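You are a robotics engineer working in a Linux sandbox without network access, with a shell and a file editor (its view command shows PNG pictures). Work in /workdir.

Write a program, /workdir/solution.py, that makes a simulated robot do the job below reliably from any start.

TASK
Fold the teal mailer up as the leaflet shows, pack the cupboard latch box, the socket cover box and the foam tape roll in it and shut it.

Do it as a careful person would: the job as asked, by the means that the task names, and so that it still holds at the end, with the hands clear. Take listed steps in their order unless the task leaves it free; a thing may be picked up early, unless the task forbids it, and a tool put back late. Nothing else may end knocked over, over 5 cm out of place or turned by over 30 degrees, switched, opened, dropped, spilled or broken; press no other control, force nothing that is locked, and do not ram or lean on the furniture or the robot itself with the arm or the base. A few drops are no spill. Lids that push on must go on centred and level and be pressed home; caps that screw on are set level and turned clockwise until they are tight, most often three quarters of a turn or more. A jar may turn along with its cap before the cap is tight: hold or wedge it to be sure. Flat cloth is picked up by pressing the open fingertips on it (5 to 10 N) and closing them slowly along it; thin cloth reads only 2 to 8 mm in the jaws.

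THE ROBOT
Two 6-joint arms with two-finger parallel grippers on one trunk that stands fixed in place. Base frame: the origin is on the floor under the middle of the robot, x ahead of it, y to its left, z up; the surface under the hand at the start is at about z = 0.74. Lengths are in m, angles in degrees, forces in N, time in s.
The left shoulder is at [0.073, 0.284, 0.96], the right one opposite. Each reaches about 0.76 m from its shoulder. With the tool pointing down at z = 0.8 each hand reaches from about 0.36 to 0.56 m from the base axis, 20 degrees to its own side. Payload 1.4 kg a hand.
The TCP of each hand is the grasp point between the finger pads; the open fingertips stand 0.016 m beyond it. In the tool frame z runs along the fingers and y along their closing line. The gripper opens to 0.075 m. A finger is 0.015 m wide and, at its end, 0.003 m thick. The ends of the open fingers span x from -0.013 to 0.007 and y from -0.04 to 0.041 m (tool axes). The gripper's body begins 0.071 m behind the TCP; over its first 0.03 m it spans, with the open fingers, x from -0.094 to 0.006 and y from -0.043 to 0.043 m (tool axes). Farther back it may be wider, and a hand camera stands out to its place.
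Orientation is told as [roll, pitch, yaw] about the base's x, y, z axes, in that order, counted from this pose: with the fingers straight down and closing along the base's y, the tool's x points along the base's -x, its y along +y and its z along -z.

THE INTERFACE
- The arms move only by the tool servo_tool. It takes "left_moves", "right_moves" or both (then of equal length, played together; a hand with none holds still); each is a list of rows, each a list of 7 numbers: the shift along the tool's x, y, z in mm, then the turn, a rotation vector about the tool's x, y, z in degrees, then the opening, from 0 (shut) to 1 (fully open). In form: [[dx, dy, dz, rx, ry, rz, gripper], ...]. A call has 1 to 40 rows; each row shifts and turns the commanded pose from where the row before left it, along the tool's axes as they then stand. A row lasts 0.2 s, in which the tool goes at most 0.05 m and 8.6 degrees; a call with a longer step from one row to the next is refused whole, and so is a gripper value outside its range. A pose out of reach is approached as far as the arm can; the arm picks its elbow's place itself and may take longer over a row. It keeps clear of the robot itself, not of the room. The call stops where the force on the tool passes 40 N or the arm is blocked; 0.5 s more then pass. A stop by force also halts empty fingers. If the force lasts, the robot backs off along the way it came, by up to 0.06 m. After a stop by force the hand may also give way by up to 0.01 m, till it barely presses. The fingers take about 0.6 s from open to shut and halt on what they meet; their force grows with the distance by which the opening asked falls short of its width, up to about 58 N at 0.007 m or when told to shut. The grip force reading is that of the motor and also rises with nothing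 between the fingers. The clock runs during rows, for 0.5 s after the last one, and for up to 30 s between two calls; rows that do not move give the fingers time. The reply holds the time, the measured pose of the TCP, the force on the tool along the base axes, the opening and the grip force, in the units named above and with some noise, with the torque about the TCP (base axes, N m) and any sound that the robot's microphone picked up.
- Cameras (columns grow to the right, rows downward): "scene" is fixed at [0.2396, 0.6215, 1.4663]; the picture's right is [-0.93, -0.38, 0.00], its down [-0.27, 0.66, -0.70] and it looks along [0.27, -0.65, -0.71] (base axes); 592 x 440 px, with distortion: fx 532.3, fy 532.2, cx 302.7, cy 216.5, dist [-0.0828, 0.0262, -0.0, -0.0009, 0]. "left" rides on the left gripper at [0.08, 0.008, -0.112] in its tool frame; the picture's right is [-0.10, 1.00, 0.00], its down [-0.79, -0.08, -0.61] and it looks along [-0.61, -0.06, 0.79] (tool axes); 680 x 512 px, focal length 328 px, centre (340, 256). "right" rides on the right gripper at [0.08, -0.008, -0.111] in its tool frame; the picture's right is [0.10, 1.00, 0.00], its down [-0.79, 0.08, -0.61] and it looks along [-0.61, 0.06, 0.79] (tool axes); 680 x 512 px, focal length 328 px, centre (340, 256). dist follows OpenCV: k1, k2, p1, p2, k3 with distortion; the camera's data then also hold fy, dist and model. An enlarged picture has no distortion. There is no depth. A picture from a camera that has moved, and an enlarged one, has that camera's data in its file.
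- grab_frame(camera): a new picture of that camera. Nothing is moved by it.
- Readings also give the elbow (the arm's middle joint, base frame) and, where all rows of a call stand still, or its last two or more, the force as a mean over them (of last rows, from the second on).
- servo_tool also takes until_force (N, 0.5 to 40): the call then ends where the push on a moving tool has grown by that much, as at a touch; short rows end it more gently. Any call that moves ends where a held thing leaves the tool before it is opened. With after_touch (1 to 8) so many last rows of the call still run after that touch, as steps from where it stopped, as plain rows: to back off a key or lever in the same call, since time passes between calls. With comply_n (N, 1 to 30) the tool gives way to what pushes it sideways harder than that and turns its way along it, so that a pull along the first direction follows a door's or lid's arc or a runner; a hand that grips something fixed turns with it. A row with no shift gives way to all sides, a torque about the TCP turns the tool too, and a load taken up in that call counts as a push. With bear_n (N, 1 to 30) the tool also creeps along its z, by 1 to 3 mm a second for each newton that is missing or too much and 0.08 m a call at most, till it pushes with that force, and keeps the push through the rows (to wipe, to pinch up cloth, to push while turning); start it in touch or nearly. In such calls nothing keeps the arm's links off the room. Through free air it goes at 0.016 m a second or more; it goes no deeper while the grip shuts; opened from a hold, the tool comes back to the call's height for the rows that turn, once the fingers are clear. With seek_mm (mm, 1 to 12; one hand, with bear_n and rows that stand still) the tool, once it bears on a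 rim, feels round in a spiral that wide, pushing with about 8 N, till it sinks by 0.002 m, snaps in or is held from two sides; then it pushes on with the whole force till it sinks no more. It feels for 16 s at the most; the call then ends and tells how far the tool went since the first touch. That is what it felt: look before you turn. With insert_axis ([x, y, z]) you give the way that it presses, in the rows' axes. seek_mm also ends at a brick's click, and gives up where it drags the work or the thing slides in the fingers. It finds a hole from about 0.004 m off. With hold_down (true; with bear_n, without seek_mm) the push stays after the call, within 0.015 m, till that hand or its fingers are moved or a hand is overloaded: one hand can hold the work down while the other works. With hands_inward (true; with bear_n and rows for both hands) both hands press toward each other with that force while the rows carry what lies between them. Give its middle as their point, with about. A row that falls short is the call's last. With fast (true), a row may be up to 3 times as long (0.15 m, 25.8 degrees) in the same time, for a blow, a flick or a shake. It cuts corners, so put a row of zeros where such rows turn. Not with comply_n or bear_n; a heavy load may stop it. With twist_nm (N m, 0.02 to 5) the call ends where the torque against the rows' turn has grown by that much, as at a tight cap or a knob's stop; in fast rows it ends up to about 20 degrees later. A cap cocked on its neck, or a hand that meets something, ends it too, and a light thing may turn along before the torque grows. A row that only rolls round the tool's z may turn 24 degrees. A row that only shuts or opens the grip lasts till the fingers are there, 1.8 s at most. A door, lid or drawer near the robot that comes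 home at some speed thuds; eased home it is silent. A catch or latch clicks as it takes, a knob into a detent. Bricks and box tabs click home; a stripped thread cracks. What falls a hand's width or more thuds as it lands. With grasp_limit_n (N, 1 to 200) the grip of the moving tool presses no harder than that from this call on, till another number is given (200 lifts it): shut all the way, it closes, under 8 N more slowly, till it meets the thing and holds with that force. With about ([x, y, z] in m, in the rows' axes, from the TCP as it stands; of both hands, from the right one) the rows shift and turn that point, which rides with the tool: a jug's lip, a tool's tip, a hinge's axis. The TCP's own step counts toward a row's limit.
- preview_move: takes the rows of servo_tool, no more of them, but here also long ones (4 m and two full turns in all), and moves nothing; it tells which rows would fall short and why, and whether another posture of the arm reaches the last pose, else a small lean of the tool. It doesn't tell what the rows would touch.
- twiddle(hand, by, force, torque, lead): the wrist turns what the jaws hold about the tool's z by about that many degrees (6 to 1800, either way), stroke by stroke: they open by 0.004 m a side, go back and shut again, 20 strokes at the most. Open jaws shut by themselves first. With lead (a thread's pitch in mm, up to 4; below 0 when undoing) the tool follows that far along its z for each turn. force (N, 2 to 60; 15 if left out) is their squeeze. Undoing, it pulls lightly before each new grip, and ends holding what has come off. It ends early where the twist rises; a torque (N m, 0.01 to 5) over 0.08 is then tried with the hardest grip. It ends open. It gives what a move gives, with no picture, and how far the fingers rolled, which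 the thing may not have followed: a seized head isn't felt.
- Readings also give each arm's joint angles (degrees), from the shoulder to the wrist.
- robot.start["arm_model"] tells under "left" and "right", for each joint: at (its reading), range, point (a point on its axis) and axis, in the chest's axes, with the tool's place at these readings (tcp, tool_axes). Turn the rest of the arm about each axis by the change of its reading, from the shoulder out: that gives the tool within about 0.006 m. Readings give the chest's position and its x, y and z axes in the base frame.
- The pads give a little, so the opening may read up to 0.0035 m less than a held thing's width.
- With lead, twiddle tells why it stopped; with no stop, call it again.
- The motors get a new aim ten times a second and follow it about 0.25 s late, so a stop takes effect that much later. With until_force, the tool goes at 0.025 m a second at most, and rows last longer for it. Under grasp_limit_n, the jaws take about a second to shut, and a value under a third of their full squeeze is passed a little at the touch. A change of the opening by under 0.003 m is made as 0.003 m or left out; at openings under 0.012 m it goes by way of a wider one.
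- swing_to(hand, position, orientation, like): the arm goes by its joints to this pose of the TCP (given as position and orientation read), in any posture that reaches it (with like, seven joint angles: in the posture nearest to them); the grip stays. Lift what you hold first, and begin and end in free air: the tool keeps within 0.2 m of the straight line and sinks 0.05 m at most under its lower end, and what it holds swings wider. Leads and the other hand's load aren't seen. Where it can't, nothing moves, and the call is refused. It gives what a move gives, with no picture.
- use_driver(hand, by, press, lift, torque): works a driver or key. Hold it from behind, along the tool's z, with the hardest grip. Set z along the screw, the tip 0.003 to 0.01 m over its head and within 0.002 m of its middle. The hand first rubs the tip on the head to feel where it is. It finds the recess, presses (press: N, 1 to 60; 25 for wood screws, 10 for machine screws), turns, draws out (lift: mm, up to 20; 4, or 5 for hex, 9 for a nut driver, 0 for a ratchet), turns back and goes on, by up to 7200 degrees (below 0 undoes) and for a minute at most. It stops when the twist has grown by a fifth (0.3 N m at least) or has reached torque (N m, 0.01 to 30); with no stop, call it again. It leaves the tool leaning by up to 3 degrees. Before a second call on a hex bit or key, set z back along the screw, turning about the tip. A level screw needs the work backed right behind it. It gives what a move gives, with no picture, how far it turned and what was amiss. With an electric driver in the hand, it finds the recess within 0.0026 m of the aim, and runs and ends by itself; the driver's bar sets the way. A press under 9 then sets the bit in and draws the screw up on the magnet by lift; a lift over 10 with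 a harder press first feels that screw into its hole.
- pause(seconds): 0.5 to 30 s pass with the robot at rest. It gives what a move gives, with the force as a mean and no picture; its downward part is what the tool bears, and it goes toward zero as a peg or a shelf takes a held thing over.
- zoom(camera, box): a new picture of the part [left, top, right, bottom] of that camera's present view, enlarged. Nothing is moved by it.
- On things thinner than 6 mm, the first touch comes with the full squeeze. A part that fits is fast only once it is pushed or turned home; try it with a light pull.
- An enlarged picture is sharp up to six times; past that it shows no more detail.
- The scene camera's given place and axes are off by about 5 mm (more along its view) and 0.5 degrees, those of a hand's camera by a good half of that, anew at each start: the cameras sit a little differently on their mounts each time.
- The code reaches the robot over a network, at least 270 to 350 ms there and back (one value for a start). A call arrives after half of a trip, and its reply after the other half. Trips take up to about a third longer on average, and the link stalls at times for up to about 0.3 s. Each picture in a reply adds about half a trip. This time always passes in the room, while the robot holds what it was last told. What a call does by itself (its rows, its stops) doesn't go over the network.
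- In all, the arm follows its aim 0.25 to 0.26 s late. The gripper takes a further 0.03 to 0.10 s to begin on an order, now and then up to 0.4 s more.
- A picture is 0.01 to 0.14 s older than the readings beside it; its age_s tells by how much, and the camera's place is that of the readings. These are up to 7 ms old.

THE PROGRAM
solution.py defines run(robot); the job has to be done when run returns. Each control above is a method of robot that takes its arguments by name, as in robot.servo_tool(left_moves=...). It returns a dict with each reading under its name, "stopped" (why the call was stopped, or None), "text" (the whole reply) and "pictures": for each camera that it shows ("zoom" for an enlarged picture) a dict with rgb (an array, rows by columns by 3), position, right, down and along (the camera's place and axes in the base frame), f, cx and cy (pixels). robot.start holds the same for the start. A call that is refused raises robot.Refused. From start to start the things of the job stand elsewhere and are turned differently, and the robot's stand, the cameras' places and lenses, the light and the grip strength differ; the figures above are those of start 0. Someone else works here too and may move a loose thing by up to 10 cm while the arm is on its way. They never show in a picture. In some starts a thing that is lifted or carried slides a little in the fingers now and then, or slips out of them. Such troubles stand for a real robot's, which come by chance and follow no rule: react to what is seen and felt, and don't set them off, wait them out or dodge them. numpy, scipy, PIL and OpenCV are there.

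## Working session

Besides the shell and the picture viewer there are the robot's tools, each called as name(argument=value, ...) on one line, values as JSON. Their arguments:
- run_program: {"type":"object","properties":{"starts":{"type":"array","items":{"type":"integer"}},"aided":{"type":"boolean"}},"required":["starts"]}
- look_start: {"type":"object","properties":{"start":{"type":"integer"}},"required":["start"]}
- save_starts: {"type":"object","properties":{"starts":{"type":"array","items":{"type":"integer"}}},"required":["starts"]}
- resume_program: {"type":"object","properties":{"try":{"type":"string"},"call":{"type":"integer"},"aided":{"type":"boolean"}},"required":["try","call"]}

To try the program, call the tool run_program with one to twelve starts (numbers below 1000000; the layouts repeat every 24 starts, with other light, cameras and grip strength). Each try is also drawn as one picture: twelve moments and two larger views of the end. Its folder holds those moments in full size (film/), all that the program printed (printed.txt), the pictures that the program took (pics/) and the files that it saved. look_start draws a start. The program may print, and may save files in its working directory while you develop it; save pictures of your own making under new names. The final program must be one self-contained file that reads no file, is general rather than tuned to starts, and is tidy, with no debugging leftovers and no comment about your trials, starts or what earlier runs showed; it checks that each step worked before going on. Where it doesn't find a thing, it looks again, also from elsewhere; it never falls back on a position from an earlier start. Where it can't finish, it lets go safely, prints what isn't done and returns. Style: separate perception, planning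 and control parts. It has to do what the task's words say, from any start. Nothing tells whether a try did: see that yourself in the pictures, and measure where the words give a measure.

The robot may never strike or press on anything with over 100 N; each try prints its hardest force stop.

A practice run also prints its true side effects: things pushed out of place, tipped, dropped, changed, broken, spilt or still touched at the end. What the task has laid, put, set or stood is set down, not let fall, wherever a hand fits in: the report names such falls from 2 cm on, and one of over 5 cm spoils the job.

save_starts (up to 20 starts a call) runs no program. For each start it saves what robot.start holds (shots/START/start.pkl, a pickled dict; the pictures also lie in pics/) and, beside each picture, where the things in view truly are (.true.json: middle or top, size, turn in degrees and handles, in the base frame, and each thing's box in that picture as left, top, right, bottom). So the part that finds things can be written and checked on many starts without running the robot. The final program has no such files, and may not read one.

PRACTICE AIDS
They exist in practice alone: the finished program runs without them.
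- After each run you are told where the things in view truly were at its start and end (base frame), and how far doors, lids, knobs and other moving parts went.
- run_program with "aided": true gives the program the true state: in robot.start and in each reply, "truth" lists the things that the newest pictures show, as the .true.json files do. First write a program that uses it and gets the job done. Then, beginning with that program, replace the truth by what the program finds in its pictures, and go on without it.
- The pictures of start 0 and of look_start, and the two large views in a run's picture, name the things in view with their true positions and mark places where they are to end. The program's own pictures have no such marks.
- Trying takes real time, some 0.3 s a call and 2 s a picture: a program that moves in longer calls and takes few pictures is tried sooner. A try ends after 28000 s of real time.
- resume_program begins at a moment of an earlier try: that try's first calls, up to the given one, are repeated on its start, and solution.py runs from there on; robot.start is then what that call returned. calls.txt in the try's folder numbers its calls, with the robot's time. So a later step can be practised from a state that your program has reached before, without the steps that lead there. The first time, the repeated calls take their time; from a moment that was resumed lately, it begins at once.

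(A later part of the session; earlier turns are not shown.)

```bash
cd /workdir; cat src/see.py
```

```text
# ======================================================================= perception: pictures

SHRINK = 4  # areas are compared on pictures this much smaller


def tealness(colour):
    """Over 0.15 on the mailer's card, about 0 on grey, below 0 on wood."""
    red, green, blue = np.moveaxis(colour, -1, 0)
    mean = (green + blue) / 2
    return (mean - red - 3 * np.maximum(0, blue - 1.2 * green - 4)) / (mean + red + 25)


def camera_frame(picture):
    return pose(orthonormal([picture["right"], picture["down"], picture["along"]]), 1000 * np.array(picture["position"]))


def nudged(frame, change):
    """A frame shifted, and turned about its own origin, along the base axes."""
    return pose(twist(change)[:3, :3] @ frame[:3, :3], frame[:3, 3] + change[:3])


class View:
    """A picture with its camera's pose, the doubt about that (mm, degrees) and the robot's parts in the way."""

    def __init__(self, picture, frame, doubt, parts):
        self.frame, self.doubt = frame, np.repeat(doubt, 3).astype(float)
        self.focal, self.centre = picture["f"], np.array([picture["cx"], picture["cy"]]) - 0.5
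        rgb = np.ascontiguousarray(picture["rgb"])
        if np.any(picture.get("dist", 0)):
            matrix = np.array([[self.focal, 0, self.centre[0]], [0, self.focal, self.centre[1]], [0, 0, 1]])
            rgb = cv2.undistort(rgb, matrix, np.array(picture["dist"], float))
        self.colour = cv2.GaussianBlur(rgb.astype(np.float32), (0, 0), 0.7)
        self.size = np.array(rgb.shape[1::-1])
        self.small = cv2.resize(self.colour[:self.size[1] // SHRINK * SHRINK, :self.size[0] // SHRINK * SHRINK],
                                tuple(self.size // SHRINK), interpolation=cv2.INTER_AREA)
        self.robot_depth = np.full(self.small.shape[:2], 1e4, np.float32)
        for part in parts:
            pixels, depth = self.project(part)
            if depth.max() > 15:
                mask = cv2.dilate(self.fill([cv2.convexHull(np.float32(pixels[depth > 15]))[:, 0]]), np.ones((3, 3)))
                self.robot_depth[mask > 0] = np.minimum(self.robot_depth[mask > 0], depth.mean())
        teal = tealness(self.small)
        self.card = np.where(teal > 0, np.clip((teal - 0.08) / 0.07, -0.5, 1), np.clip(teal / 0.08 - 0.5, -1, 0))
        self.card[(self.robot_depth < 1e4) & (self.card < 0)] = 0

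    def moved(self, change):
        other = copy.copy(self)
        other.frame = nudged(self.frame, change)
        return other

    def project(self, points):
        local = (points - self.frame[:3, 3]) @ self.frame[:3, :3]
        return local[..., :2] / np.maximum(local[..., 2:], 4) * self.focal + self.centre, local[..., 2]

    def fill(self, outlines):
        """Small mask of outlines given in pixels."""
        mask = np.zeros(self.small.shape[:2], np.uint8)
        for outline in outlines:
            cv2.fillPoly(mask, [np.int32(((outline + 0.5) / SHRINK - 0.5) * 16)], 1, shift=4)
        return mask

    def shows(self, pixels, depth):
        """Whether points lie in the picture and before the robot."""
        inside = (depth > 25) & np.all((pixels > 4) & (pixels < self.size - 5), -1)
        columns, rows = np.moveaxis(np.where(inside[..., None], pixels / SHRINK, 0).astype(int), -1, 0)
        return inside & (depth < self.robot_depth[rows, columns] - 20)

    def sample(self, pixels):
        return cv2.remap(self.colour, np.float32(pixels), None, cv2.INTER_LINEAR, borderMode=cv2.BORDER_REPLICATE)


def climb(score, start, steps, rounds=3):
    """Pattern search for a maximum; the steps are halved each round."""
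    best, value = np.array(start, float), score(np.array(start, float))
    for halvings in range(rounds):
        moves = [sign * move / 2 ** halvings for move in np.diag(steps) for sign in (1, -1)]
        for _ in range(12):
            before = value
            for move in moves:
                tried = score(best + move)
                if tried > value:
                    best, value = best + move, tried
            if value == before:
                break
    return best, value


# ======================================================================= perception: the mailer


class Outline:
    """Points along the panels' borders on the flat blank."""

    SPACING = 5.0

    def __init__(self):
        rows = []
        for index, panel in enumerate(PANELS.values()):
            corners = np.array(panel[3], float)
            sense = np.sign(cv2.contourArea(np.float32(corners), oriented=True))
            for a, b in zip(corners, np.roll(corners, -1, 0)):
                count = max(1, round(np.linalg.norm(b - a) / self.SPACING))
                out = sense * unit([b[1] - a[1], a[0] - b[0]])
                rows += [(index, *(a + (b - a) * (k + 0.5) / count), *out) for k in range(count)]
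        rows = np.array(rows)
        self.panel, self.points, self.out = rows[:, 0].astype(int), rows[:, 1:3], np.pad(rows[:, 3:], ((0, 0), (0, 1)))
        beyond = chart_at(CHART, *(self.points + 1.6 * rows[:, 3:]).T)
        child, parent = np.maximum(beyond, self.panel), np.minimum(beyond, self.panel)
        self.hinge = np.where([PARENTS[c] == p for c, p in zip(child, parent)], child, 0)
        self.starts = np.flatnonzero(np.diff(self.panel)) + 1

    def placed(self, mailer, heights):
        frames = mailer.frames[self.panel]
        return rotated(frames, np.c_[self.points, heights]) + frames[:, :3, 3]


OUTLINE = Outline()


def silhouette(mailer, view):
    pixels, _ = view.project(OUTLINE.placed(mailer, np.full(len(OUTLINE.panel), CARD / 2)))
    return view.fill(np.split(pixels, OUTLINE.starts))


def area_score(mailer, view):
    """Teal minus other pixels under the mailer's silhouette."""
    return float((silhouette(mailer, view) * view.card).sum()) * SHRINK ** 2


def hidden_by(mailer, eye, points):
    """Whether a panel stands between the eye and each point."""
    start, ends = mailer.in_panels(eye[None]), mailer.in_panels(points)
    rays = ends - start
    share = (CARD / 2 - start[..., 2]) / (rays[..., 2] + 1e-9)
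    hits = start + share[..., None] * rays
    before = (share > 0) & (np.abs(ends[..., 2] - CARD / 2) > CARD / 2 + 0.3) & (share < 1)
    return (before & (chart_at(CHART, hits[..., 0], hits[..., 1]) == np.arange(len(PANELS))[:, None])).any(0)


class Edges:
    """The borders of a mailer that a view should show, and the nearest teal edges within reach pixels of them."""

    def __init__(self, mailer, view, reach):
        eye = view.frame[:3, 3]
        heights = mailer.in_panels(eye[None])[OUTLINE.panel, 0, 2] - CARD / 2
        points = OUTLINE.placed(mailer, np.where(heights > 0, CARD, 0))
        pixels, depth = view.project(points)
        sharp = (OUTLINE.hinge == 0) | (np.abs(mailer.values[OUTLINE.hinge + 2]) > 35)
        index = np.flatnonzero(sharp & view.shows(pixels, depth) & (np.abs(heights) > 0.16 * np.linalg.norm(points - eye, axis=1)))
        index = index[~hidden_by(mailer, eye, points[index])]
        self.panel, self.crease = OUTLINE.panel[index], OUTLINE.hinge[index] > 0
        self.points, self.pixels, self.depth = points[index], pixels[index], depth[index]
        frames = mailer.frames[self.panel, :3, :3]
        out = rotated(frames, OUTLINE.out[index])
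        along = view.project(self.points + np.cross(out, frames[:, :, 2]))[0] - self.pixels
        self.lengths = np.linalg.norm(along, axis=1) + 1e-9
        self.normals = along[:, ::-1] * (1, -1) / self.lengths[:, None]
        self.normals *= np.sign(((view.project(self.points + out)[0] - self.pixels) * self.normals).sum(1))[:, None]
        self.offsets, self.strength = self.search(view, reach) if len(index) else (np.zeros(0), np.zeros(0))

    def search(self, view, reach):
        steps = np.arange(-reach - 3.0, reach + 4)
        profile = view.sample(self.pixels[:, None] + self.normals[:, None] * steps[:, None])
        slope = np.linalg.norm(profile[:, 2:] - profile[:, :-2], axis=2)
        before, here, after, inner = slope[:, 1:-3], slope[:, 2:-2], slope[:, 3:-1], profile[:, :-6]
        strength = np.minimum(here / (0.22 * np.linalg.norm(inner, axis=2) + 6), 1)
        strength *= (here >= before) & (here >= after) & (tealness(inner) > 0.1)
        rows, best = np.arange(len(profile)), (strength * (1 - 0.5 * np.abs(steps[3:-3]) / reach)).argmax(1)
        before, here, after = before[rows, best], here[rows, best], after[rows, best]
        fraction = np.clip(0.5 * (before - after) / np.minimum(before - 2 * here + after, -1e-3), -0.5, 0.5)
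        return steps[3 + best] + fraction, strength[rows, best]

    def score(self):
        """Pixels of border that lie on an edge, less those that do not."""
        return float((np.minimum(self.lengths, 2.5) * (self.strength - np.where(self.crease, 0.25, 0.5))).sum()) * Outline.SPACING

    def gradients(self, mailer, view):
        """How far each border point moves along its normal with the mailer's values and the camera's pose."""
        slant = -((self.pixels - view.centre) * self.normals).sum(1) / view.focal
        pull = (np.c_[self.normals, slant] * (view.focal / self.depth)[:, None]) @ view.frame[:3, :3].T
        axes = rotated(mailer.frames, HINGE_AXES)
        axes[0] = (0, 0, 1)
        hinges = rotated(mailer.frames, HINGE_POINTS) + mailer.frames[:, :3, 3]
        turning = (np.cross(self.points, pull) @ axes.T - pull @ np.cross(axes, hinges).T) * CARRIED_BY[self.panel]
        return (np.c_[pull[:, :2], np.radians(turning)],
                -np.c_[pull, np.radians(np.cross(self.points - view.frame[:3, 3], pull))])


class Fit:
    """The mailer and the cameras, drawn from a guess onto the edges that the views show."""

    def __init__(self, views, guess, doubt, start=None, reaches=(16, 10, 6, 4, 3, 3)):
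        size = len(guess.values)
        prior = np.r_[guess.values, np.zeros(6 * len(views))]
        stiffness = np.concatenate([doubt, *(view.doubt for view in views)]) ** -2.0
        state = np.r_[(start or guess).values, prior[size:]]
        for reach in reaches:
            self.mailer = Mailer(state[:size])
            self.views = [view.moved(change) for view, change in zip(views, state[size:].reshape(-1, 6))]
            self.edges = [Edges(self.mailer, view, reach) for view in self.views]
            blocks, offsets, weights = [], [], []
            for number, (view, edges) in enumerate(zip(self.views, self.edges)):
                block = np.zeros((len(edges.points), len(state)))
                block[:, :size], block[:, size + 6 * number:size + 6 * number + 6] = edges.gradients(self.mailer, view)
                noise = 0.7 + np.where(edges.crease, 1.5, 0.4) * view.focal / edges.depth + 0.1 * reach
                blocks.append(block)
                offsets.append(edges.offsets)
                weights.append((edges.strength > 0.4) * edges.strength / noise ** 2 / 3)
            jacobian, offsets, weights = np.vstack(blocks), np.concatenate(offsets), np.concatenate(weights)
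            step = np.zeros(len(state))
            for scale in (1.0, 0.4, 0.3):
                robust = weights / (1 + ((offsets - jacobian @ step) / (scale * reach)) ** 2) ** 2
                information = jacobian.T @ (jacobian * robust[:, None]) + np.diag(stiffness)
                step = np.linalg.solve(information, jacobian.T @ (robust * offsets) + stiffness * (prior - state))
            state = state + step
        self.mailer, self.covariance = Mailer(state[:size]), np.linalg.inv(information)
        self.doubt = np.sqrt(np.diag(self.covariance)[:size])
        self.surprise = float((stiffness * (state - prior) ** 2).sum())

    def hits(self, key=None):
        """How many points of the cut borders (of one panel) lie on edges, and how many should."""
        found = np.concatenate([(edges.strength > 0.5)[~edges.crease & (edges.panel == PANEL[key] if key else True)]
                                for edges in self.edges])
        return int(found.sum()), len(found)


def agreement(mailer, views):
    return sum(area_score(mailer, view) / 6 + Edges(mailer, view, 3).score() for view in views)


def table_picture(views, measure, height=0.0, cell=4.0):
    """Plan of a measure of colour at a height over the table (rows: x from 0, columns: y from -700), per view."""
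    x, y = np.meshgrid(np.arange(0, 900, cell), np.arange(-700, 700, cell), indexing="ij")
    points = np.dstack([x, y, np.full_like(x, TABLE_Z + height)])
    plans = []
    for view in views:
        pixels, depth = view.project(points)
        plans.append(np.where(view.shows(pixels, depth), measure(view.sample(pixels)), np.nan))
    return np.array(plans)


def merged(plans):
    return np.nansum(plans, 0) / np.maximum(1, np.isfinite(plans).sum(0))


def best_match(plan, outlines, yaws, cell=4.0):
    """(score, x, y, yaw) of the place at which a flat shape covers most of a plan."""
    half = int(max(np.abs(outline).max() for outline in outlines) * 1.2 / cell) + 2
    padded, best = np.pad(np.float32(plan), half), []
    for yaw in yaws:
        stencil = np.zeros((2 * half + 1,) * 2, np.float32)
        for outline in outlines:
            cv2.fillPoly(stencil, [np.int32(16 * ((outline @ turn("z", yaw)[:2, :2].T)[:, ::-1] / cell + half))], 1, shift=4)
        _, score, _, (column, row) = cv2.minMaxLoc(cv2.matchTemplate(padded, stencil, cv2.TM_CCORR))
        best.append((score / stencil.sum(), row * cell, column * cell - 700, yaw))
    return max(best)


def find_blank(views):
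    """The flat blank, wherever it lies in these views, or None."""
    plans = table_picture(views, lambda colour: np.clip((tealness(colour) - 0.03) / 0.12, -1, 1))
    score, *place = best_match(merged(plans), [np.array(panel[3]) for panel in PANELS.values()], range(-180, 180, 5))
    return Mailer(place) if score > 0.35 else None


FLAT_DOUBT = np.r_[10, 10, 5, np.full(len(PANELS) - 1, 0.01)]


def locate_camera(view, blank):
    """Pose of a poorly known camera from its view of the flat blank, with its covariance; None if unsure."""
    across = view.frame[:3, :2]
    turns = max((np.r_[0, 0, 0, across @ pair] for pair in lattice((-15, 15, 11), (-15, 15, 11))),
                key=lambda change: area_score(blank, view.moved(change)))
    view = view.moved(climb(lambda change: area_score(blank, view.moved(change)), turns, (8, 8, 8, 2, 2, 2), 2)[0])
    view.doubt = np.repeat((30.0, 6.0), 3)
    fit = Fit([view], blank, FLAT_DOUBT / 1000, reaches=(20, 14, 10, 6, 4, 3, 3))
    found, expected = fit.hits()
    return (fit.views[0].frame, fit.covariance[-6:, -6:]) if found > max(40, 0.6 * expected) else None


def calibrate(shots, blank):
    """The blank's true place, each camera's errors (joint offsets, shift of its arm, mount), and each shot's misfit.

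    A shot is: camera, its pose for given offsets and shift, its pose and covariance as located against the blank.
    """
    cameras = sorted({shot[0] for shot in shots})
    floor = np.diag(np.repeat((0.7, 0.17), 3) ** 2)
    weights = [np.linalg.cholesky(np.linalg.inv(shot[3] + floor)).T for shot in shots]
    doubt = np.concatenate([(30, 30, 3)] + [np.repeat((0.6, 3, 4, 6, 0.5) if name == "scene" else (0.6, 3, 4, 2.5, 0.25), 3)
                                            for name in cameras])

    def unpack(values):
        errors = {name: (part[:6], part[6:9], twist(part[9:])) for name, part in zip(cameras, values[3:].reshape(-1, 15))}
        return on_table(*(blank.values[:3] + values[:3])), errors

    def misfits(values):
        place, errors = unpack(values)
        rows = []
        for (name, pose_for, located, _), weight in zip(shots, weights):
            seen, read = place @ inverse(blank.place) @ located, pose_for(*errors[name][:2]) @ errors[name][2]
            rows.append(weight @ np.r_[seen[:3, 3] - read[:3, 3], rotation_vector(seen[:3, :3] @ read[:3, :3].T)])
        return np.array(rows)

    def residuals(values):
        rows = misfits(values)
        return np.r_[(rows / (1 + (rows ** 2).mean(1, keepdims=True) / 2) ** 0.35).ravel(), values / doubt]

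    values = least_squares(residuals, np.zeros(len(doubt)), x_scale=doubt, max_nfev=25).x
    return (*unpack(values), np.sqrt((misfits(values) ** 2).mean(1)))


# ======================================================================= perception: the things and the table


def likeness(item, colour):
    """+1 on the thing's colour, 0 on white, grey and black, -1 on other colours."""
    red, green, blue = np.moveaxis(colour, -1, 0)
    top = np.maximum(np.maximum(red, green), blue) + 20
    warmth = (1.5 * (red - green) - 0.5 * (red - blue)) / top
    yellow = (green - blue) / np.maximum(red - blue, 10)
    measure = {"orange": np.minimum((warmth - 0.19) / 0.06, (yellow - 0.1) / 0.06),
               "red": np.minimum((warmth - 0.27) / 0.08, (0.2 - yellow) / 0.06),
               "blue": ((blue - green) / top - 0.13) / 0.05}[item.colour]
    return np.clip(measure, -np.clip((np.ptp(colour, axis=-1) / top - 0.1) / 0.12, 0, 1), 1)


def find_item(item, views, where):
    """Place of a thing that lies on the table within a mask of the plan, or None."""
    plan = merged(table_picture(views, lambda colour: likeness(item, colour), item.size[2]))
    score, *place = best_match(np.where(where, plan, -1), [item.top], [0] if item.round else range(0, 180, 10))
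    return on_table(*place) if score > 0.22 else None


def fit_item(item, view, place):
    """A thing's place, sharpened in a near view, and the share of its silhouette that has its colour."""
    colours = likeness(item, view.small) * (view.robot_depth == 1e4)

    def moved(values):
        return place @ pose(turn("z", values[2]), (*values[:2], 0))

    def outline(values):
        return view.fill([cv2.convexHull(np.float32(view.project(apply(moved(values), item.hull))[0]))[:, 0]])

    best, _ = climb(lambda values: (outline(values) * colours).sum(), (0, 0, 0), (4, 4, 0 if item.round else 4), 4)
    return moved(best), (outline(best) * (colours > 0.3)).sum() / max(1, outline(best).sum())
```

```bash
cd /workdir; cat src/plan.py src/ctl.py src/job.py; cat dev/build.py dev/wrap.py dev/e1.py dev/load.py
```

```text
# ======================================================================= planning: postures and routes

STAND_FRONT = 165.0  # the robot's own stand reaches nearly this far forward
MIRROR = np.diag([1.0, -1.0, 1.0, 1.0])
SIGHT_ORIGIN = np.array([80.0, 0.0, -112.0])  # a hand's camera, in its tool frame
SIGHT_LINE = unit([-0.33, 0.0, 0.94])         # the middle of what the fingers leave of its view


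def lean(yaw=0.0, roll=0.0, pitch=0.0):
    """Fingers down and turned by yaw; then roll > 0 points them toward +Y, pitch > 0 toward +X."""
    return turn("y", -pitch) @ turn("x", roll) @ turn("z", yaw) @ FINGERS_DOWN


def fingertip(point, rotation, across=0.0, along=0.0):
    """Tool pose that puts the fingertips (or a spot that far off them along the tool's y and x) at a point."""
    return pose(rotation, np.asarray(point, float) - rotation @ [along, across, TIP])


def backed(tool, distance):
    return tool @ pose(None, (0, 0, -distance))


def for_hand(hand, tool):
    """A pose written for the left hand, mirrored for the right one."""
    return tool if hand == "left" else MIRROR @ tool @ MIRROR


def standby(hand):
    return for_hand(hand, pose(lean(), (345, 310, 930)))


def posture_for(arm, goal, slack=3.0):
    """Joint angles that reach a pose with some slack to the limits and clear of the stand, or None."""
    kinematics = arm.kinematics
    wrist = apply(goal, (-44, 0, -150)) - kinematics.points[0]
    corners = apply(goal, [(95, 0, -111), (6, 45, -90), (6, -45, -90), (-94, 45, -90), (-94, -45, -90), (-44, 0, -190)])
    if np.linalg.norm(wrist) > 590 or np.any((corners[:, 0] < STAND_FRONT) & (corners[:, 2] < 900)):
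        return None
    guess = np.array([np.degrees(np.arctan2(wrist[1], wrist[0])) * kinematics.axes[0, 2], 30, 90, 55, 90, 0])
    seen = kinematics.forward(guess)[:3, :3].T @ goal[:3, 0]
    sense = kinematics.axes[5] @ kinematics.tool[:3, 2]
    guess[5] = np.clip(sense * np.degrees(np.arctan2(seen[1], seen[0])), -110, 110)
    angles, miss = kinematics.solve(goal, guess)
    room = np.minimum(angles - arm.offsets - kinematics.limits[:, 0], kinematics.limits[:, 1] - angles + arm.offsets)
    return angles if miss < 0.5 and room.min() > slack and 25 < angles[2] < 155 else None


class Room:
    """What the arms have to keep clear of."""

    def __init__(self):
        self.mailer = None
        self.table = None

    def spare(self, arm, angles, other_arm):
        """By how much an arm in this posture is farther than it has to be from everything."""
        tool, joints, _ = arm.kinematics.chain(angles)
        points = np.vstack(hand_parts(tool, arm.opening) + link_parts(joints)[1:])
        spares = [points[:, 2].min() - TABLE_Z - 30, np.maximum(points[:, 0] - STAND_FRONT, points[:, 2] - 900).min(),
                  other_arm.query(points, distance_upper_bound=100)[0].min() - 35]
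        if self.mailer:
            spares.append(self.mailer.distance(points) - 14)
        if self.table:
            spares.append(self.table.leaflet_distance(points) - 15)
        return min(spares)


def plan_route(arm, end, room, other_arm):
    """Postures that lead to another one by way of the lifts that keep the arm clearest."""
    start, forward = arm.posture + arm.offsets, arm.kinematics.forward

    def lifts(angles):
        tool = forward(angles)
        raised = [backed(tool, 50), shifted(tool, (0, 0, 80)), shifted(backed(tool, 50), (0, 60 * SIDES[arm.hand], 70))]
        return [[]] + [[arm.kinematics.solve(goal, angles)[0]] for goal in raised]

    def spread(stops):
        return np.vstack([np.linspace(a, b, int(np.abs(b - a).max() / 5.5) + 2)[1:] for a, b in zip(stops, stops[1:])])

    def intrusion(postures):
        spares = np.array([room.spare(arm, angles, other_arm) for angles in postures])
        steps = np.arange(len(spares))
        allowed = np.minimum(0, np.minimum(at_start + 3 * steps, at_end + 3 * steps[::-1]) - 1)
        return (np.minimum(0, spares - allowed) ** 2).sum()

    at_start, at_end = room.spare(arm, start, other_arm), room.spare(arm, end, other_arm)
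    routes = [spread([start, end])]
    costs = [intrusion(routes[0])]
    if costs[0] > 4:
        middles, leaving, arriving = ([], [posture_for(arm, standby(arm.hand))]), lifts(start), lifts(end)
        for route in sorted((spread([start, *a, *b, *c, end]) for a in leaving for b in middles for c in arriving), key=len):
            routes.append(route)
            costs.append(intrusion(route))
            if costs[-1] <= 4:
                break
    return routes[int(np.argmin(costs))]


def viewpoints(arm, target, room, other_arm, distances, spare=15.0):
    """Postures from which the hand's camera has a point in view."""
    found = []
    for yaw, roll, pitch in lattice((-120, 40, 5), (-54, 18, 5), (-15, 30, 4)):
        for distance in distances:
            rotation = for_hand(arm.hand, pose(lean(yaw, roll, pitch)))[:3, :3]
            angles = posture_for(arm, pose(rotation, target - rotation @ (SIGHT_ORIGIN + distance * SIGHT_LINE)), 8)
            if angles is not None and room.spare(arm, angles, other_arm) > spare:
                found.append(angles)
    return found


def varied_tour(postures, start, count):
    """So many postures that differ most from each other, in a short order."""
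    postures, chosen = np.array(postures), [0]
    while len(chosen) < min(count, len(postures)):
        apart = np.linalg.norm((postures[:, None] - postures[chosen]) * (2, 2, 1, 1, 1, 0.5), axis=2)
        chosen.append(int(apart.min(1).argmax()))
    tour = [start]
    while chosen:
        nearest = min(chosen, key=lambda index: np.abs(postures[index] - tour[-1]).max())
        chosen.remove(nearest)
        tour.append(postures[nearest])
    return tour[1:]


# ======================================================================= planning: grasps


def grasps(item, loose):
    """Tool poses on a thing, in its own frame, the squarest first; loose ones lean and leave it askew in the hand."""
    found = []
    for yaw in range(0, 360, 30) if item.round else (0, 180):
        for pitch, skew, roll, shift in lattice((0, 36, 5), (-20, 20, 5), (-6, 6, 3), (0, 18, 2)) if loose else [(0, 0, 0, 0)]:
            if not (item.round and (skew or shift)):
                tool = fingertip((-shift, 0, 5 + abs(roll) / 2 + pitch / 12), turn("z", skew) @ lean(0, roll, pitch))
                found.append((pitch + 1.5 * abs(skew) + 3 * abs(roll) + shift, pose(turn("z", yaw)) @ tool))
    return [tool for _, tool in sorted(found, key=lambda pair: pair[0])]


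def can_grasp(arm, tool):
    return all(posture_for(arm, goal) is not None for goal in (tool, backed(tool, 70)))


# ======================================================================= control

STIFFNESS = np.array([80, 80, 80, 10, 10, 10.0])  # of the joints, N m per radian


class Waypoint(NamedTuple):
    """A tool pose, the force with which the fingertips are to push there, and the opening (None: as it is)."""

    tool: np.ndarray
    push: tuple = (0, 0, 0)
    opening: float = None


class Arm:
    """What is known of one arm. 'Read' poses are the motors', the others are corrected."""

    def __init__(self, start, hand):
        self.hand = hand
        self.kinematics = Kinematics(start, hand)
        self.offsets, self.shift = np.zeros(6), np.zeros(3)
        self.opening = OPEN
        self.update(start)
        self.resync()
        self.camera = inverse(self.read) @ camera_frame(start["pictures"][hand])

    def update(self, reply):
        rotation = Rotation.from_euler("xyz", reply[f"{self.hand}_orientation"], degrees=True).as_matrix()
        self.angles = np.array(reply[f"{self.hand}_joint angles"])[Kinematics.USED]
        self.width = 1000 * reply[f"{self.hand}_width"]
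        self.note(pose(rotation @ FINGERS_DOWN, 1000 * np.array(reply[f"{self.hand}_position"])))

    def note(self, read):
        self.read = shifted(read, self.shift)
        self.angles = self.kinematics.solve(self.read, self.angles)[0]

    def base_shift(self, offsets, shift):
        """The arm's shift in all: the robot reads its tool's place nearly right in front of the shoulder."""
        forward, ahead = self.kinematics.forward, np.array([0, 20, 90, 70, 90, 0.0])
        return shift + forward(ahead)[:3, 3] - forward(ahead + offsets)[:3, 3]

    def camera_model(self):
        """The camera's present pose as it depends on the arm's errors."""
        angles = self.angles
        return lambda offsets, shift: shifted(self.kinematics.forward(angles + offsets), self.base_shift(offsets, shift)) @ self.camera

    def correct(self, offsets, shift):
        self.offsets, self.shift = offsets, self.base_shift(offsets, shift)
        self.kinematics.move_base(self.shift)
        self.read, self.command = shifted(self.read, self.shift), shifted(self.command, self.shift)
        self.aim = self.kinematics.forward(self.posture + offsets)

    def resync(self):
        """Take the place where the arm has got to as its command."""
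        self.command, self.aim, self.posture, self.push = self.read, self.tool, self.angles, np.zeros(3)

    @property
    def tool(self):
        return self.kinematics.forward(self.angles + self.offsets)

    @property
    def lag(self):
        """How far the fingertips are short of their aim."""
        return apply(self.aim, (0, 0, TIP)) - apply(self.tool, (0, 0, TIP))

    def parts(self):
        tool, joints, _ = self.kinematics.chain(self.angles + self.offsets)
        return hand_parts(tool, self.width) + link_parts(joints)

    def levers(self, angles):
        """Motion of the fingertips in m for a radian of each joint."""
        tool, points, axes = self.kinematics.chain(angles)
        return np.cross(axes, apply(tool, (0, 0, TIP)) - points) / 1000

    def give(self, direction):
        """How many mm the fingertips yield to a newton along a direction."""
        return 1000 * ((self.levers(self.angles + self.offsets) @ direction) ** 2 / STIFFNESS).sum()

    def row_to(self, goal, push, opening):
        """The servo row that takes the tool to a corrected pose, with its tips pushing with a force."""
        angles, miss = self.kinematics.solve(goal, self.posture + self.offsets)
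        if miss > 12:
            raise Trouble(f"a pose is out of the {self.hand} arm's reach")
        self.posture, self.aim, self.push, self.opening = angles - self.offsets, goal, push, opening
        command = self.kinematics.forward(self.posture + np.degrees(self.levers(angles) @ push / STIFFNESS))
        step, self.command = inverse(self.command) @ command, command
        return [*map(float, step[:3, 3]), *map(float, rotation_vector(step[:3, :3])), float(np.clip(opening / OPEN, 0, 1))]

    def rows_to(self, point, count):
        tool, push, opening = self.aim, self.push, self.opening
        wider = 0 if point.opening is None else point.opening - opening
        return [self.row_to(between(tool, point.tool, share), push + share * (point.push - push), opening + share * wider)
                for share in np.linspace(0, 1, count + 1)[1:]]

    def rows_needed(self, point, step):
        distance, angle = gap(self.aim, point.tool)
        return int(np.ceil(max(1, distance / step, angle / 7 + np.linalg.norm(point.push - self.push) / 3)))


class Rig:
    """Both arms, moved along paths of corrected poses, and the cameras."""

    def __init__(self, robot, room):
        self.robot, self.room = robot, room
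        self.arms = {hand: Arm(robot.start, hand) for hand in HANDS}
        self.mounts = {camera: np.eye(4) for camera in (*HANDS, "scene")}
        self.scene = {key: value for key, value in robot.start["pictures"]["scene"].items() if key != "rgb"}
        self.clicks = 0

    def __getitem__(self, hand):
        return self.arms[hand]

    def take(self, reply):
        for arm in self.arms.values():
            arm.update(reply)
        self.clicks += sum(line.count("click") for line in reply["text"].splitlines() if "heard" in line)
        return reply

    def send(self, rows, **options):
        for first in range(0, len(next(iter(rows.values()))), 40):
            moves = {f"{hand}_moves": part[first:first + 40] for hand, part in rows.items()}
            stopped = self.take(self.robot.servo_tool(**moves, **options))["stopped"]
            if stopped:
                for hand in rows:
                    self[hand].resync()
                raise Trouble(f"a move was stopped: {stopped}")

    def move(self, paths, step=35.0, rest=0, **options):
        """Play paths together (hand: poses or waypoints), at most step mm a row, and then so many still rows."""
        paths = {hand: [point if isinstance(point, Waypoint) else Waypoint(point) for point in path] for hand, path in paths.items()}
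        drafts, rows = {hand: copy.copy(self[hand]) for hand in paths}, {hand: [] for hand in paths}
        for index in range(max(map(len, paths.values()))):
            points = {hand: path[min(index, len(path) - 1)] for hand, path in paths.items()}
            count = max(drafts[hand].rows_needed(point, step) for hand, point in points.items())
            for hand, point in points.items():
                rows[hand] += drafts[hand].rows_to(point, count)
        for hand, draft in drafts.items():
            vars(self[hand]).update(vars(draft))
        self.send({hand: part + [[0.0] * 6 + part[-1][6:]] * rest for hand, part in rows.items()}, **options)

    def grip(self, hand, opening, limit=200):
        self[hand].opening = opening
        self.send({hand: [[0.0] * 6 + [float(opening / OPEN)]]}, grasp_limit_n=limit)
        return self[hand].width

    def wait(self, seconds):
        self.take(self.robot.pause(seconds=seconds))

    def obstacle(self, hand):
        """The other arm, as something to measure distances from."""
        return cKDTree(np.vstack(self[other(hand)].parts()))

    def swing(self, hand, angles, opening=None):
        """Go to a posture through free air."""
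        arm = self[hand]
        arm.opening = arm.opening if opening is None else opening
        self.move({hand: list(map(arm.kinematics.forward, plan_route(arm, angles, self.room, self.obstacle(hand))))}, step=45)

    def travel(self, hand, tool, opening=None):
        angles = posture_for(self[hand], tool, slack=0.5)
        if angles is None:
            raise Trouble(f"a pose is out of the {hand} arm's reach")
        self.swing(hand, angles, opening)

    def rest(self, *hands):
        for hand in hands or HANDS:
            if gap(self[hand].aim, standby(hand))[0] > 5:
                self.travel(hand, standby(hand))

    def view(self, camera, around=None):
        """A new view; the scene camera's is enlarged if a point and a radius around it are given."""
        if around:
            local = apply(inverse(camera_frame(self.scene)), around[0])
            middle = local[:2] / local[2] * self.scene["f"] + (self.scene["cx"], self.scene["cy"])
            half = np.array([1, 0.75]) * around[1] / local[2] * self.scene["f"]
            limit = 2 * np.array([self.scene["cx"], self.scene["cy"]]) - 24
            box = [*np.clip(middle - half, 0, limit - half), *np.clip(middle + half, half, limit)]
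            picture = self.robot.zoom(camera=camera, box=[int(edge) for edge in box])["pictures"]["zoom"]
        else:
            picture = self.robot.grab_frame(camera=camera)["pictures"][camera]
        frame, doubt = camera_frame(picture), (1.5, 0.1)
        if camera in HANDS:
            arm = self[camera]
            arm.note(frame @ inverse(arm.camera))
            frame, doubt = arm.tool @ arm.camera, np.array([1.0, 0.25]) * (1 + np.linalg.norm(arm.push) / 6)
        parts = [part for hand, arm in self.arms.items() for part in arm.parts()[:3 if hand == camera else None]]
        return View(picture, frame @ self.mounts[camera], doubt, parts)


# ======================================================================= the job


class Survey:
    """Getting to know the robot's errors and the table."""

    def __init__(self, rig):
        self.rig, self.room = rig, rig.room

    def first_sight(self):
        for attempt in range(3):
            views = [self.rig.view("scene")] + [self.rig.view(hand) for hand in HANDS if attempt]
            blank = find_blank(views)
            if blank:
                return Fit(views[:1], blank, FLAT_DOUBT).mailer, views[0]
            for hand in HANDS:
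                self.rig.travel(hand, for_hand(hand, pose(lean(-20, -20 - 10 * attempt, 15), (370, 250, 940))))
        raise Trouble("the flat mailer is not to be seen")

    def calibrate(self):
        """Find the joints' offsets and the cameras' true mounts from views of the flat blank."""
        rig = self.rig
        rig.rest()
        blank, scene = self.first_sight()
        self.room.mailer = blank
        located = locate_camera(scene, blank)
        shots = [("scene", lambda *_: scene.frame, *located)] if located else []
        for hand in HANDS:
            arm = rig[hand]
            postures = viewpoints(arm, apply(blank.place, (15, 0, 0)), self.room, rig.obstacle(hand), (215, 290), 25)
            for angles in varied_tour(postures, arm.posture, 10):
                rig.swing(hand, angles, 0)
                view = rig.view(hand)
                located = locate_camera(view, blank)
                if located:
                    shots.append((hand, arm.camera_model(), *located))
            if sum(shot[0] == hand for shot in shots) < 5:
                raise Trouble(f"the {hand} camera has too few good views of the mailer")
            rig.rest(hand)
        place, errors, misfits = calibrate(shots, blank)
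        if np.median(misfits) > 2.5:
            raise Trouble("the views of the mailer do not agree")
        self.room.mailer = blank.at(place)
        for camera, (offsets, shift, mount) in errors.items():
            rig.mounts[camera] = mount
            if camera in HANDS:
                rig[camera].correct(offsets, shift)
        self.misfits = misfits
"""python3 dev/build.py exp.py [RUNPREFIX ckname]"""
import sys,glob,pickle,base64,py_compile,os,zlib
ck=''
if len(sys.argv)>3:
    cks=[]
    for f in sorted(glob.glob(f'runs/{sys.argv[2]}*/ck_{sys.argv[3]}.pkl')):
        c=pickle.load(open(f,'rb')); cks.append(c); print(f.split('/')[1],'call',c['n'])
    ck=base64.b64encode(zlib.compress(pickle.dumps(cks))).decode()
src=''.join(open(f'src/{n}.py').read() for n in ('geo','model','see','plan','push','ctl','job') if os.path.exists(f'src/{n}.py'))
if sys.argv[1]!='final': src+=f'CKPT={ck!r}\n'+open('dev/wrap.py').read()+open('dev/'+sys.argv[1]).read()
open('solution.py','w').write(src); py_compile.compile('solution.py',doraise=True)


# ---- dev wrapper
import pickle, base64, time, traceback
np.set_printoptions(linewidth=200, suppress=True, precision=1)
class Proxy:
    def __init__(self, robot, n=0): self._r = robot; self.n = n; self.start = robot.start; self.Refused = robot.Refused; self.pics = 0; self.last = robot.start; self.truth = {t['name']: t for t in robot.start.get('truth', [])}; self.fresh = {}
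    def __getattr__(self, k):
        f = getattr(self._r, k)
        def g(**a):
            r = f(**a); self.n += 1; self.last = r if 'time' in r else self.last
            if k in ('grab_frame', 'zoom'):
                self.pics += 1; T = {t['name']: t for t in r.get('truth', [])}; self.truth.update(T); self.fresh.update(T)
            return r
        return g
VIEWS = []
_vinit = View.__init__
def vinit(self, picture, frame, doubt, parts):
    _vinit(self, picture, frame, doubt, parts); self.id = len(VIEWS)
    VIEWS.append(dict(picture={k: v for k, v in picture.items() if k != 'rgb'}, frame=frame, doubt=doubt, robot_depth=np.float16(self.robot_depth), time=ROBOT.last['time'], n=ROBOT.n))
View.__init__ = vinit
_cal = calibrate
def calibrate(shots, blank):
    pickle.dump(dict(blank=blank.values, start={k: v for k, v in ROBOT.start.items() if k != 'pictures'}, shots=[(s[0], [c.cell_contents for c in s[1].__closure__ if isinstance(c.cell_contents, np.ndarray)] or s[1](0), s[2], s[3]) for s in shots]), open('shots.pkl', 'wb'))
    return _cal(shots, blank)
def run(robot):
    global ROBOT
    ROBOT = robot = Proxy(robot); room = Room(); rig = Rig(robot, room); S = Survey(rig); log = {}
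    try:
        t0=time.process_time(); S.calibrate(); print('cpu', time.process_time()-t0, 'time', robot.last['time'])
        m = robot.truth['teal mailer']; d = room.mailer.values[:3] - [m['centre'][0]*1000, m['centre'][1]*1000, m['yaw']+90]; d[2] = wrap(d[2])
        print('blank err', d, 'misfit', len(S.misfits), np.median(S.misfits).round(2), S.misfits.max().round(2), [rig[h].offsets for h in HANDS])
        log['first'] = len(VIEWS); rig.view('scene')
        for h in HANDS:
            for tool in (pose(lean(0,0,20),(440,330,950)), pose(lean(-70,0,10),(420,250,930)), pose(lean(0,15,5),(330,400,930))):
                rig.travel(h, for_hand(h, tool), OPEN); rig.view(h)
            rig.rest(h)
        log['close'] = {}
        for item, h in zip(packing_list(), ('left', 'right', 'right')):
            t = robot.truth.get(item.name)
            if not t: print('unseen', item.name); continue
            P = on_table(t['centre'][0]*1000, t['centre'][1]*1000, t['yaw'])
            G = next((g for g in grasps(item, True) if can_grasp(rig[h], P @ g)), None)
            if G is None: print('no grasp', item.name); continue
            rig.travel(h, backed(P @ G, 70), OPEN); log['close'][item.name] = rig.view(h).id
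    except Exception: print(traceback.format_exc()[-500:])
    log.update(views=VIEWS, truth=robot.truth, mailer=room.mailer.values, offsets={h: rig[h].offsets for h in HANDS}, mounts=rig.mounts)
    pickle.dump(log, open('log.pkl', 'wb'))
import pickle,glob,sys,os,time
exec(''.join(open(f'/workdir/src/{n}.py').read() for n in ('geo','model','see','plan','push','ctl') if os.path.exists(f'/workdir/src/{n}.py')))
np.set_printoptions(linewidth=200,suppress=True,precision=1)
def load(d):
    L=pickle.load(open(d+'/log.pkl','rb')); fs=sorted(glob.glob(d+'/pics/*.png'),key=lambda s:int(os.path.basename(s).split('_')[0])); fs=fs[-len(L['views']):]
    def view(i):
        r=L['views'][i]; v=View(dict(r['picture'],rgb=cv2.imread(fs[i])[...,::-1]),r['frame'],r['doubt'],[]); v.robot_depth=np.float32(r['robot_depth']); v.robot_depth[v.robot_depth>9e3]=1e4
        v.card[(v.robot_depth<1e4)&(v.card<0)]=0; v.name=os.path.basename(fs[i])[:-4]; return v
    return L,view
```

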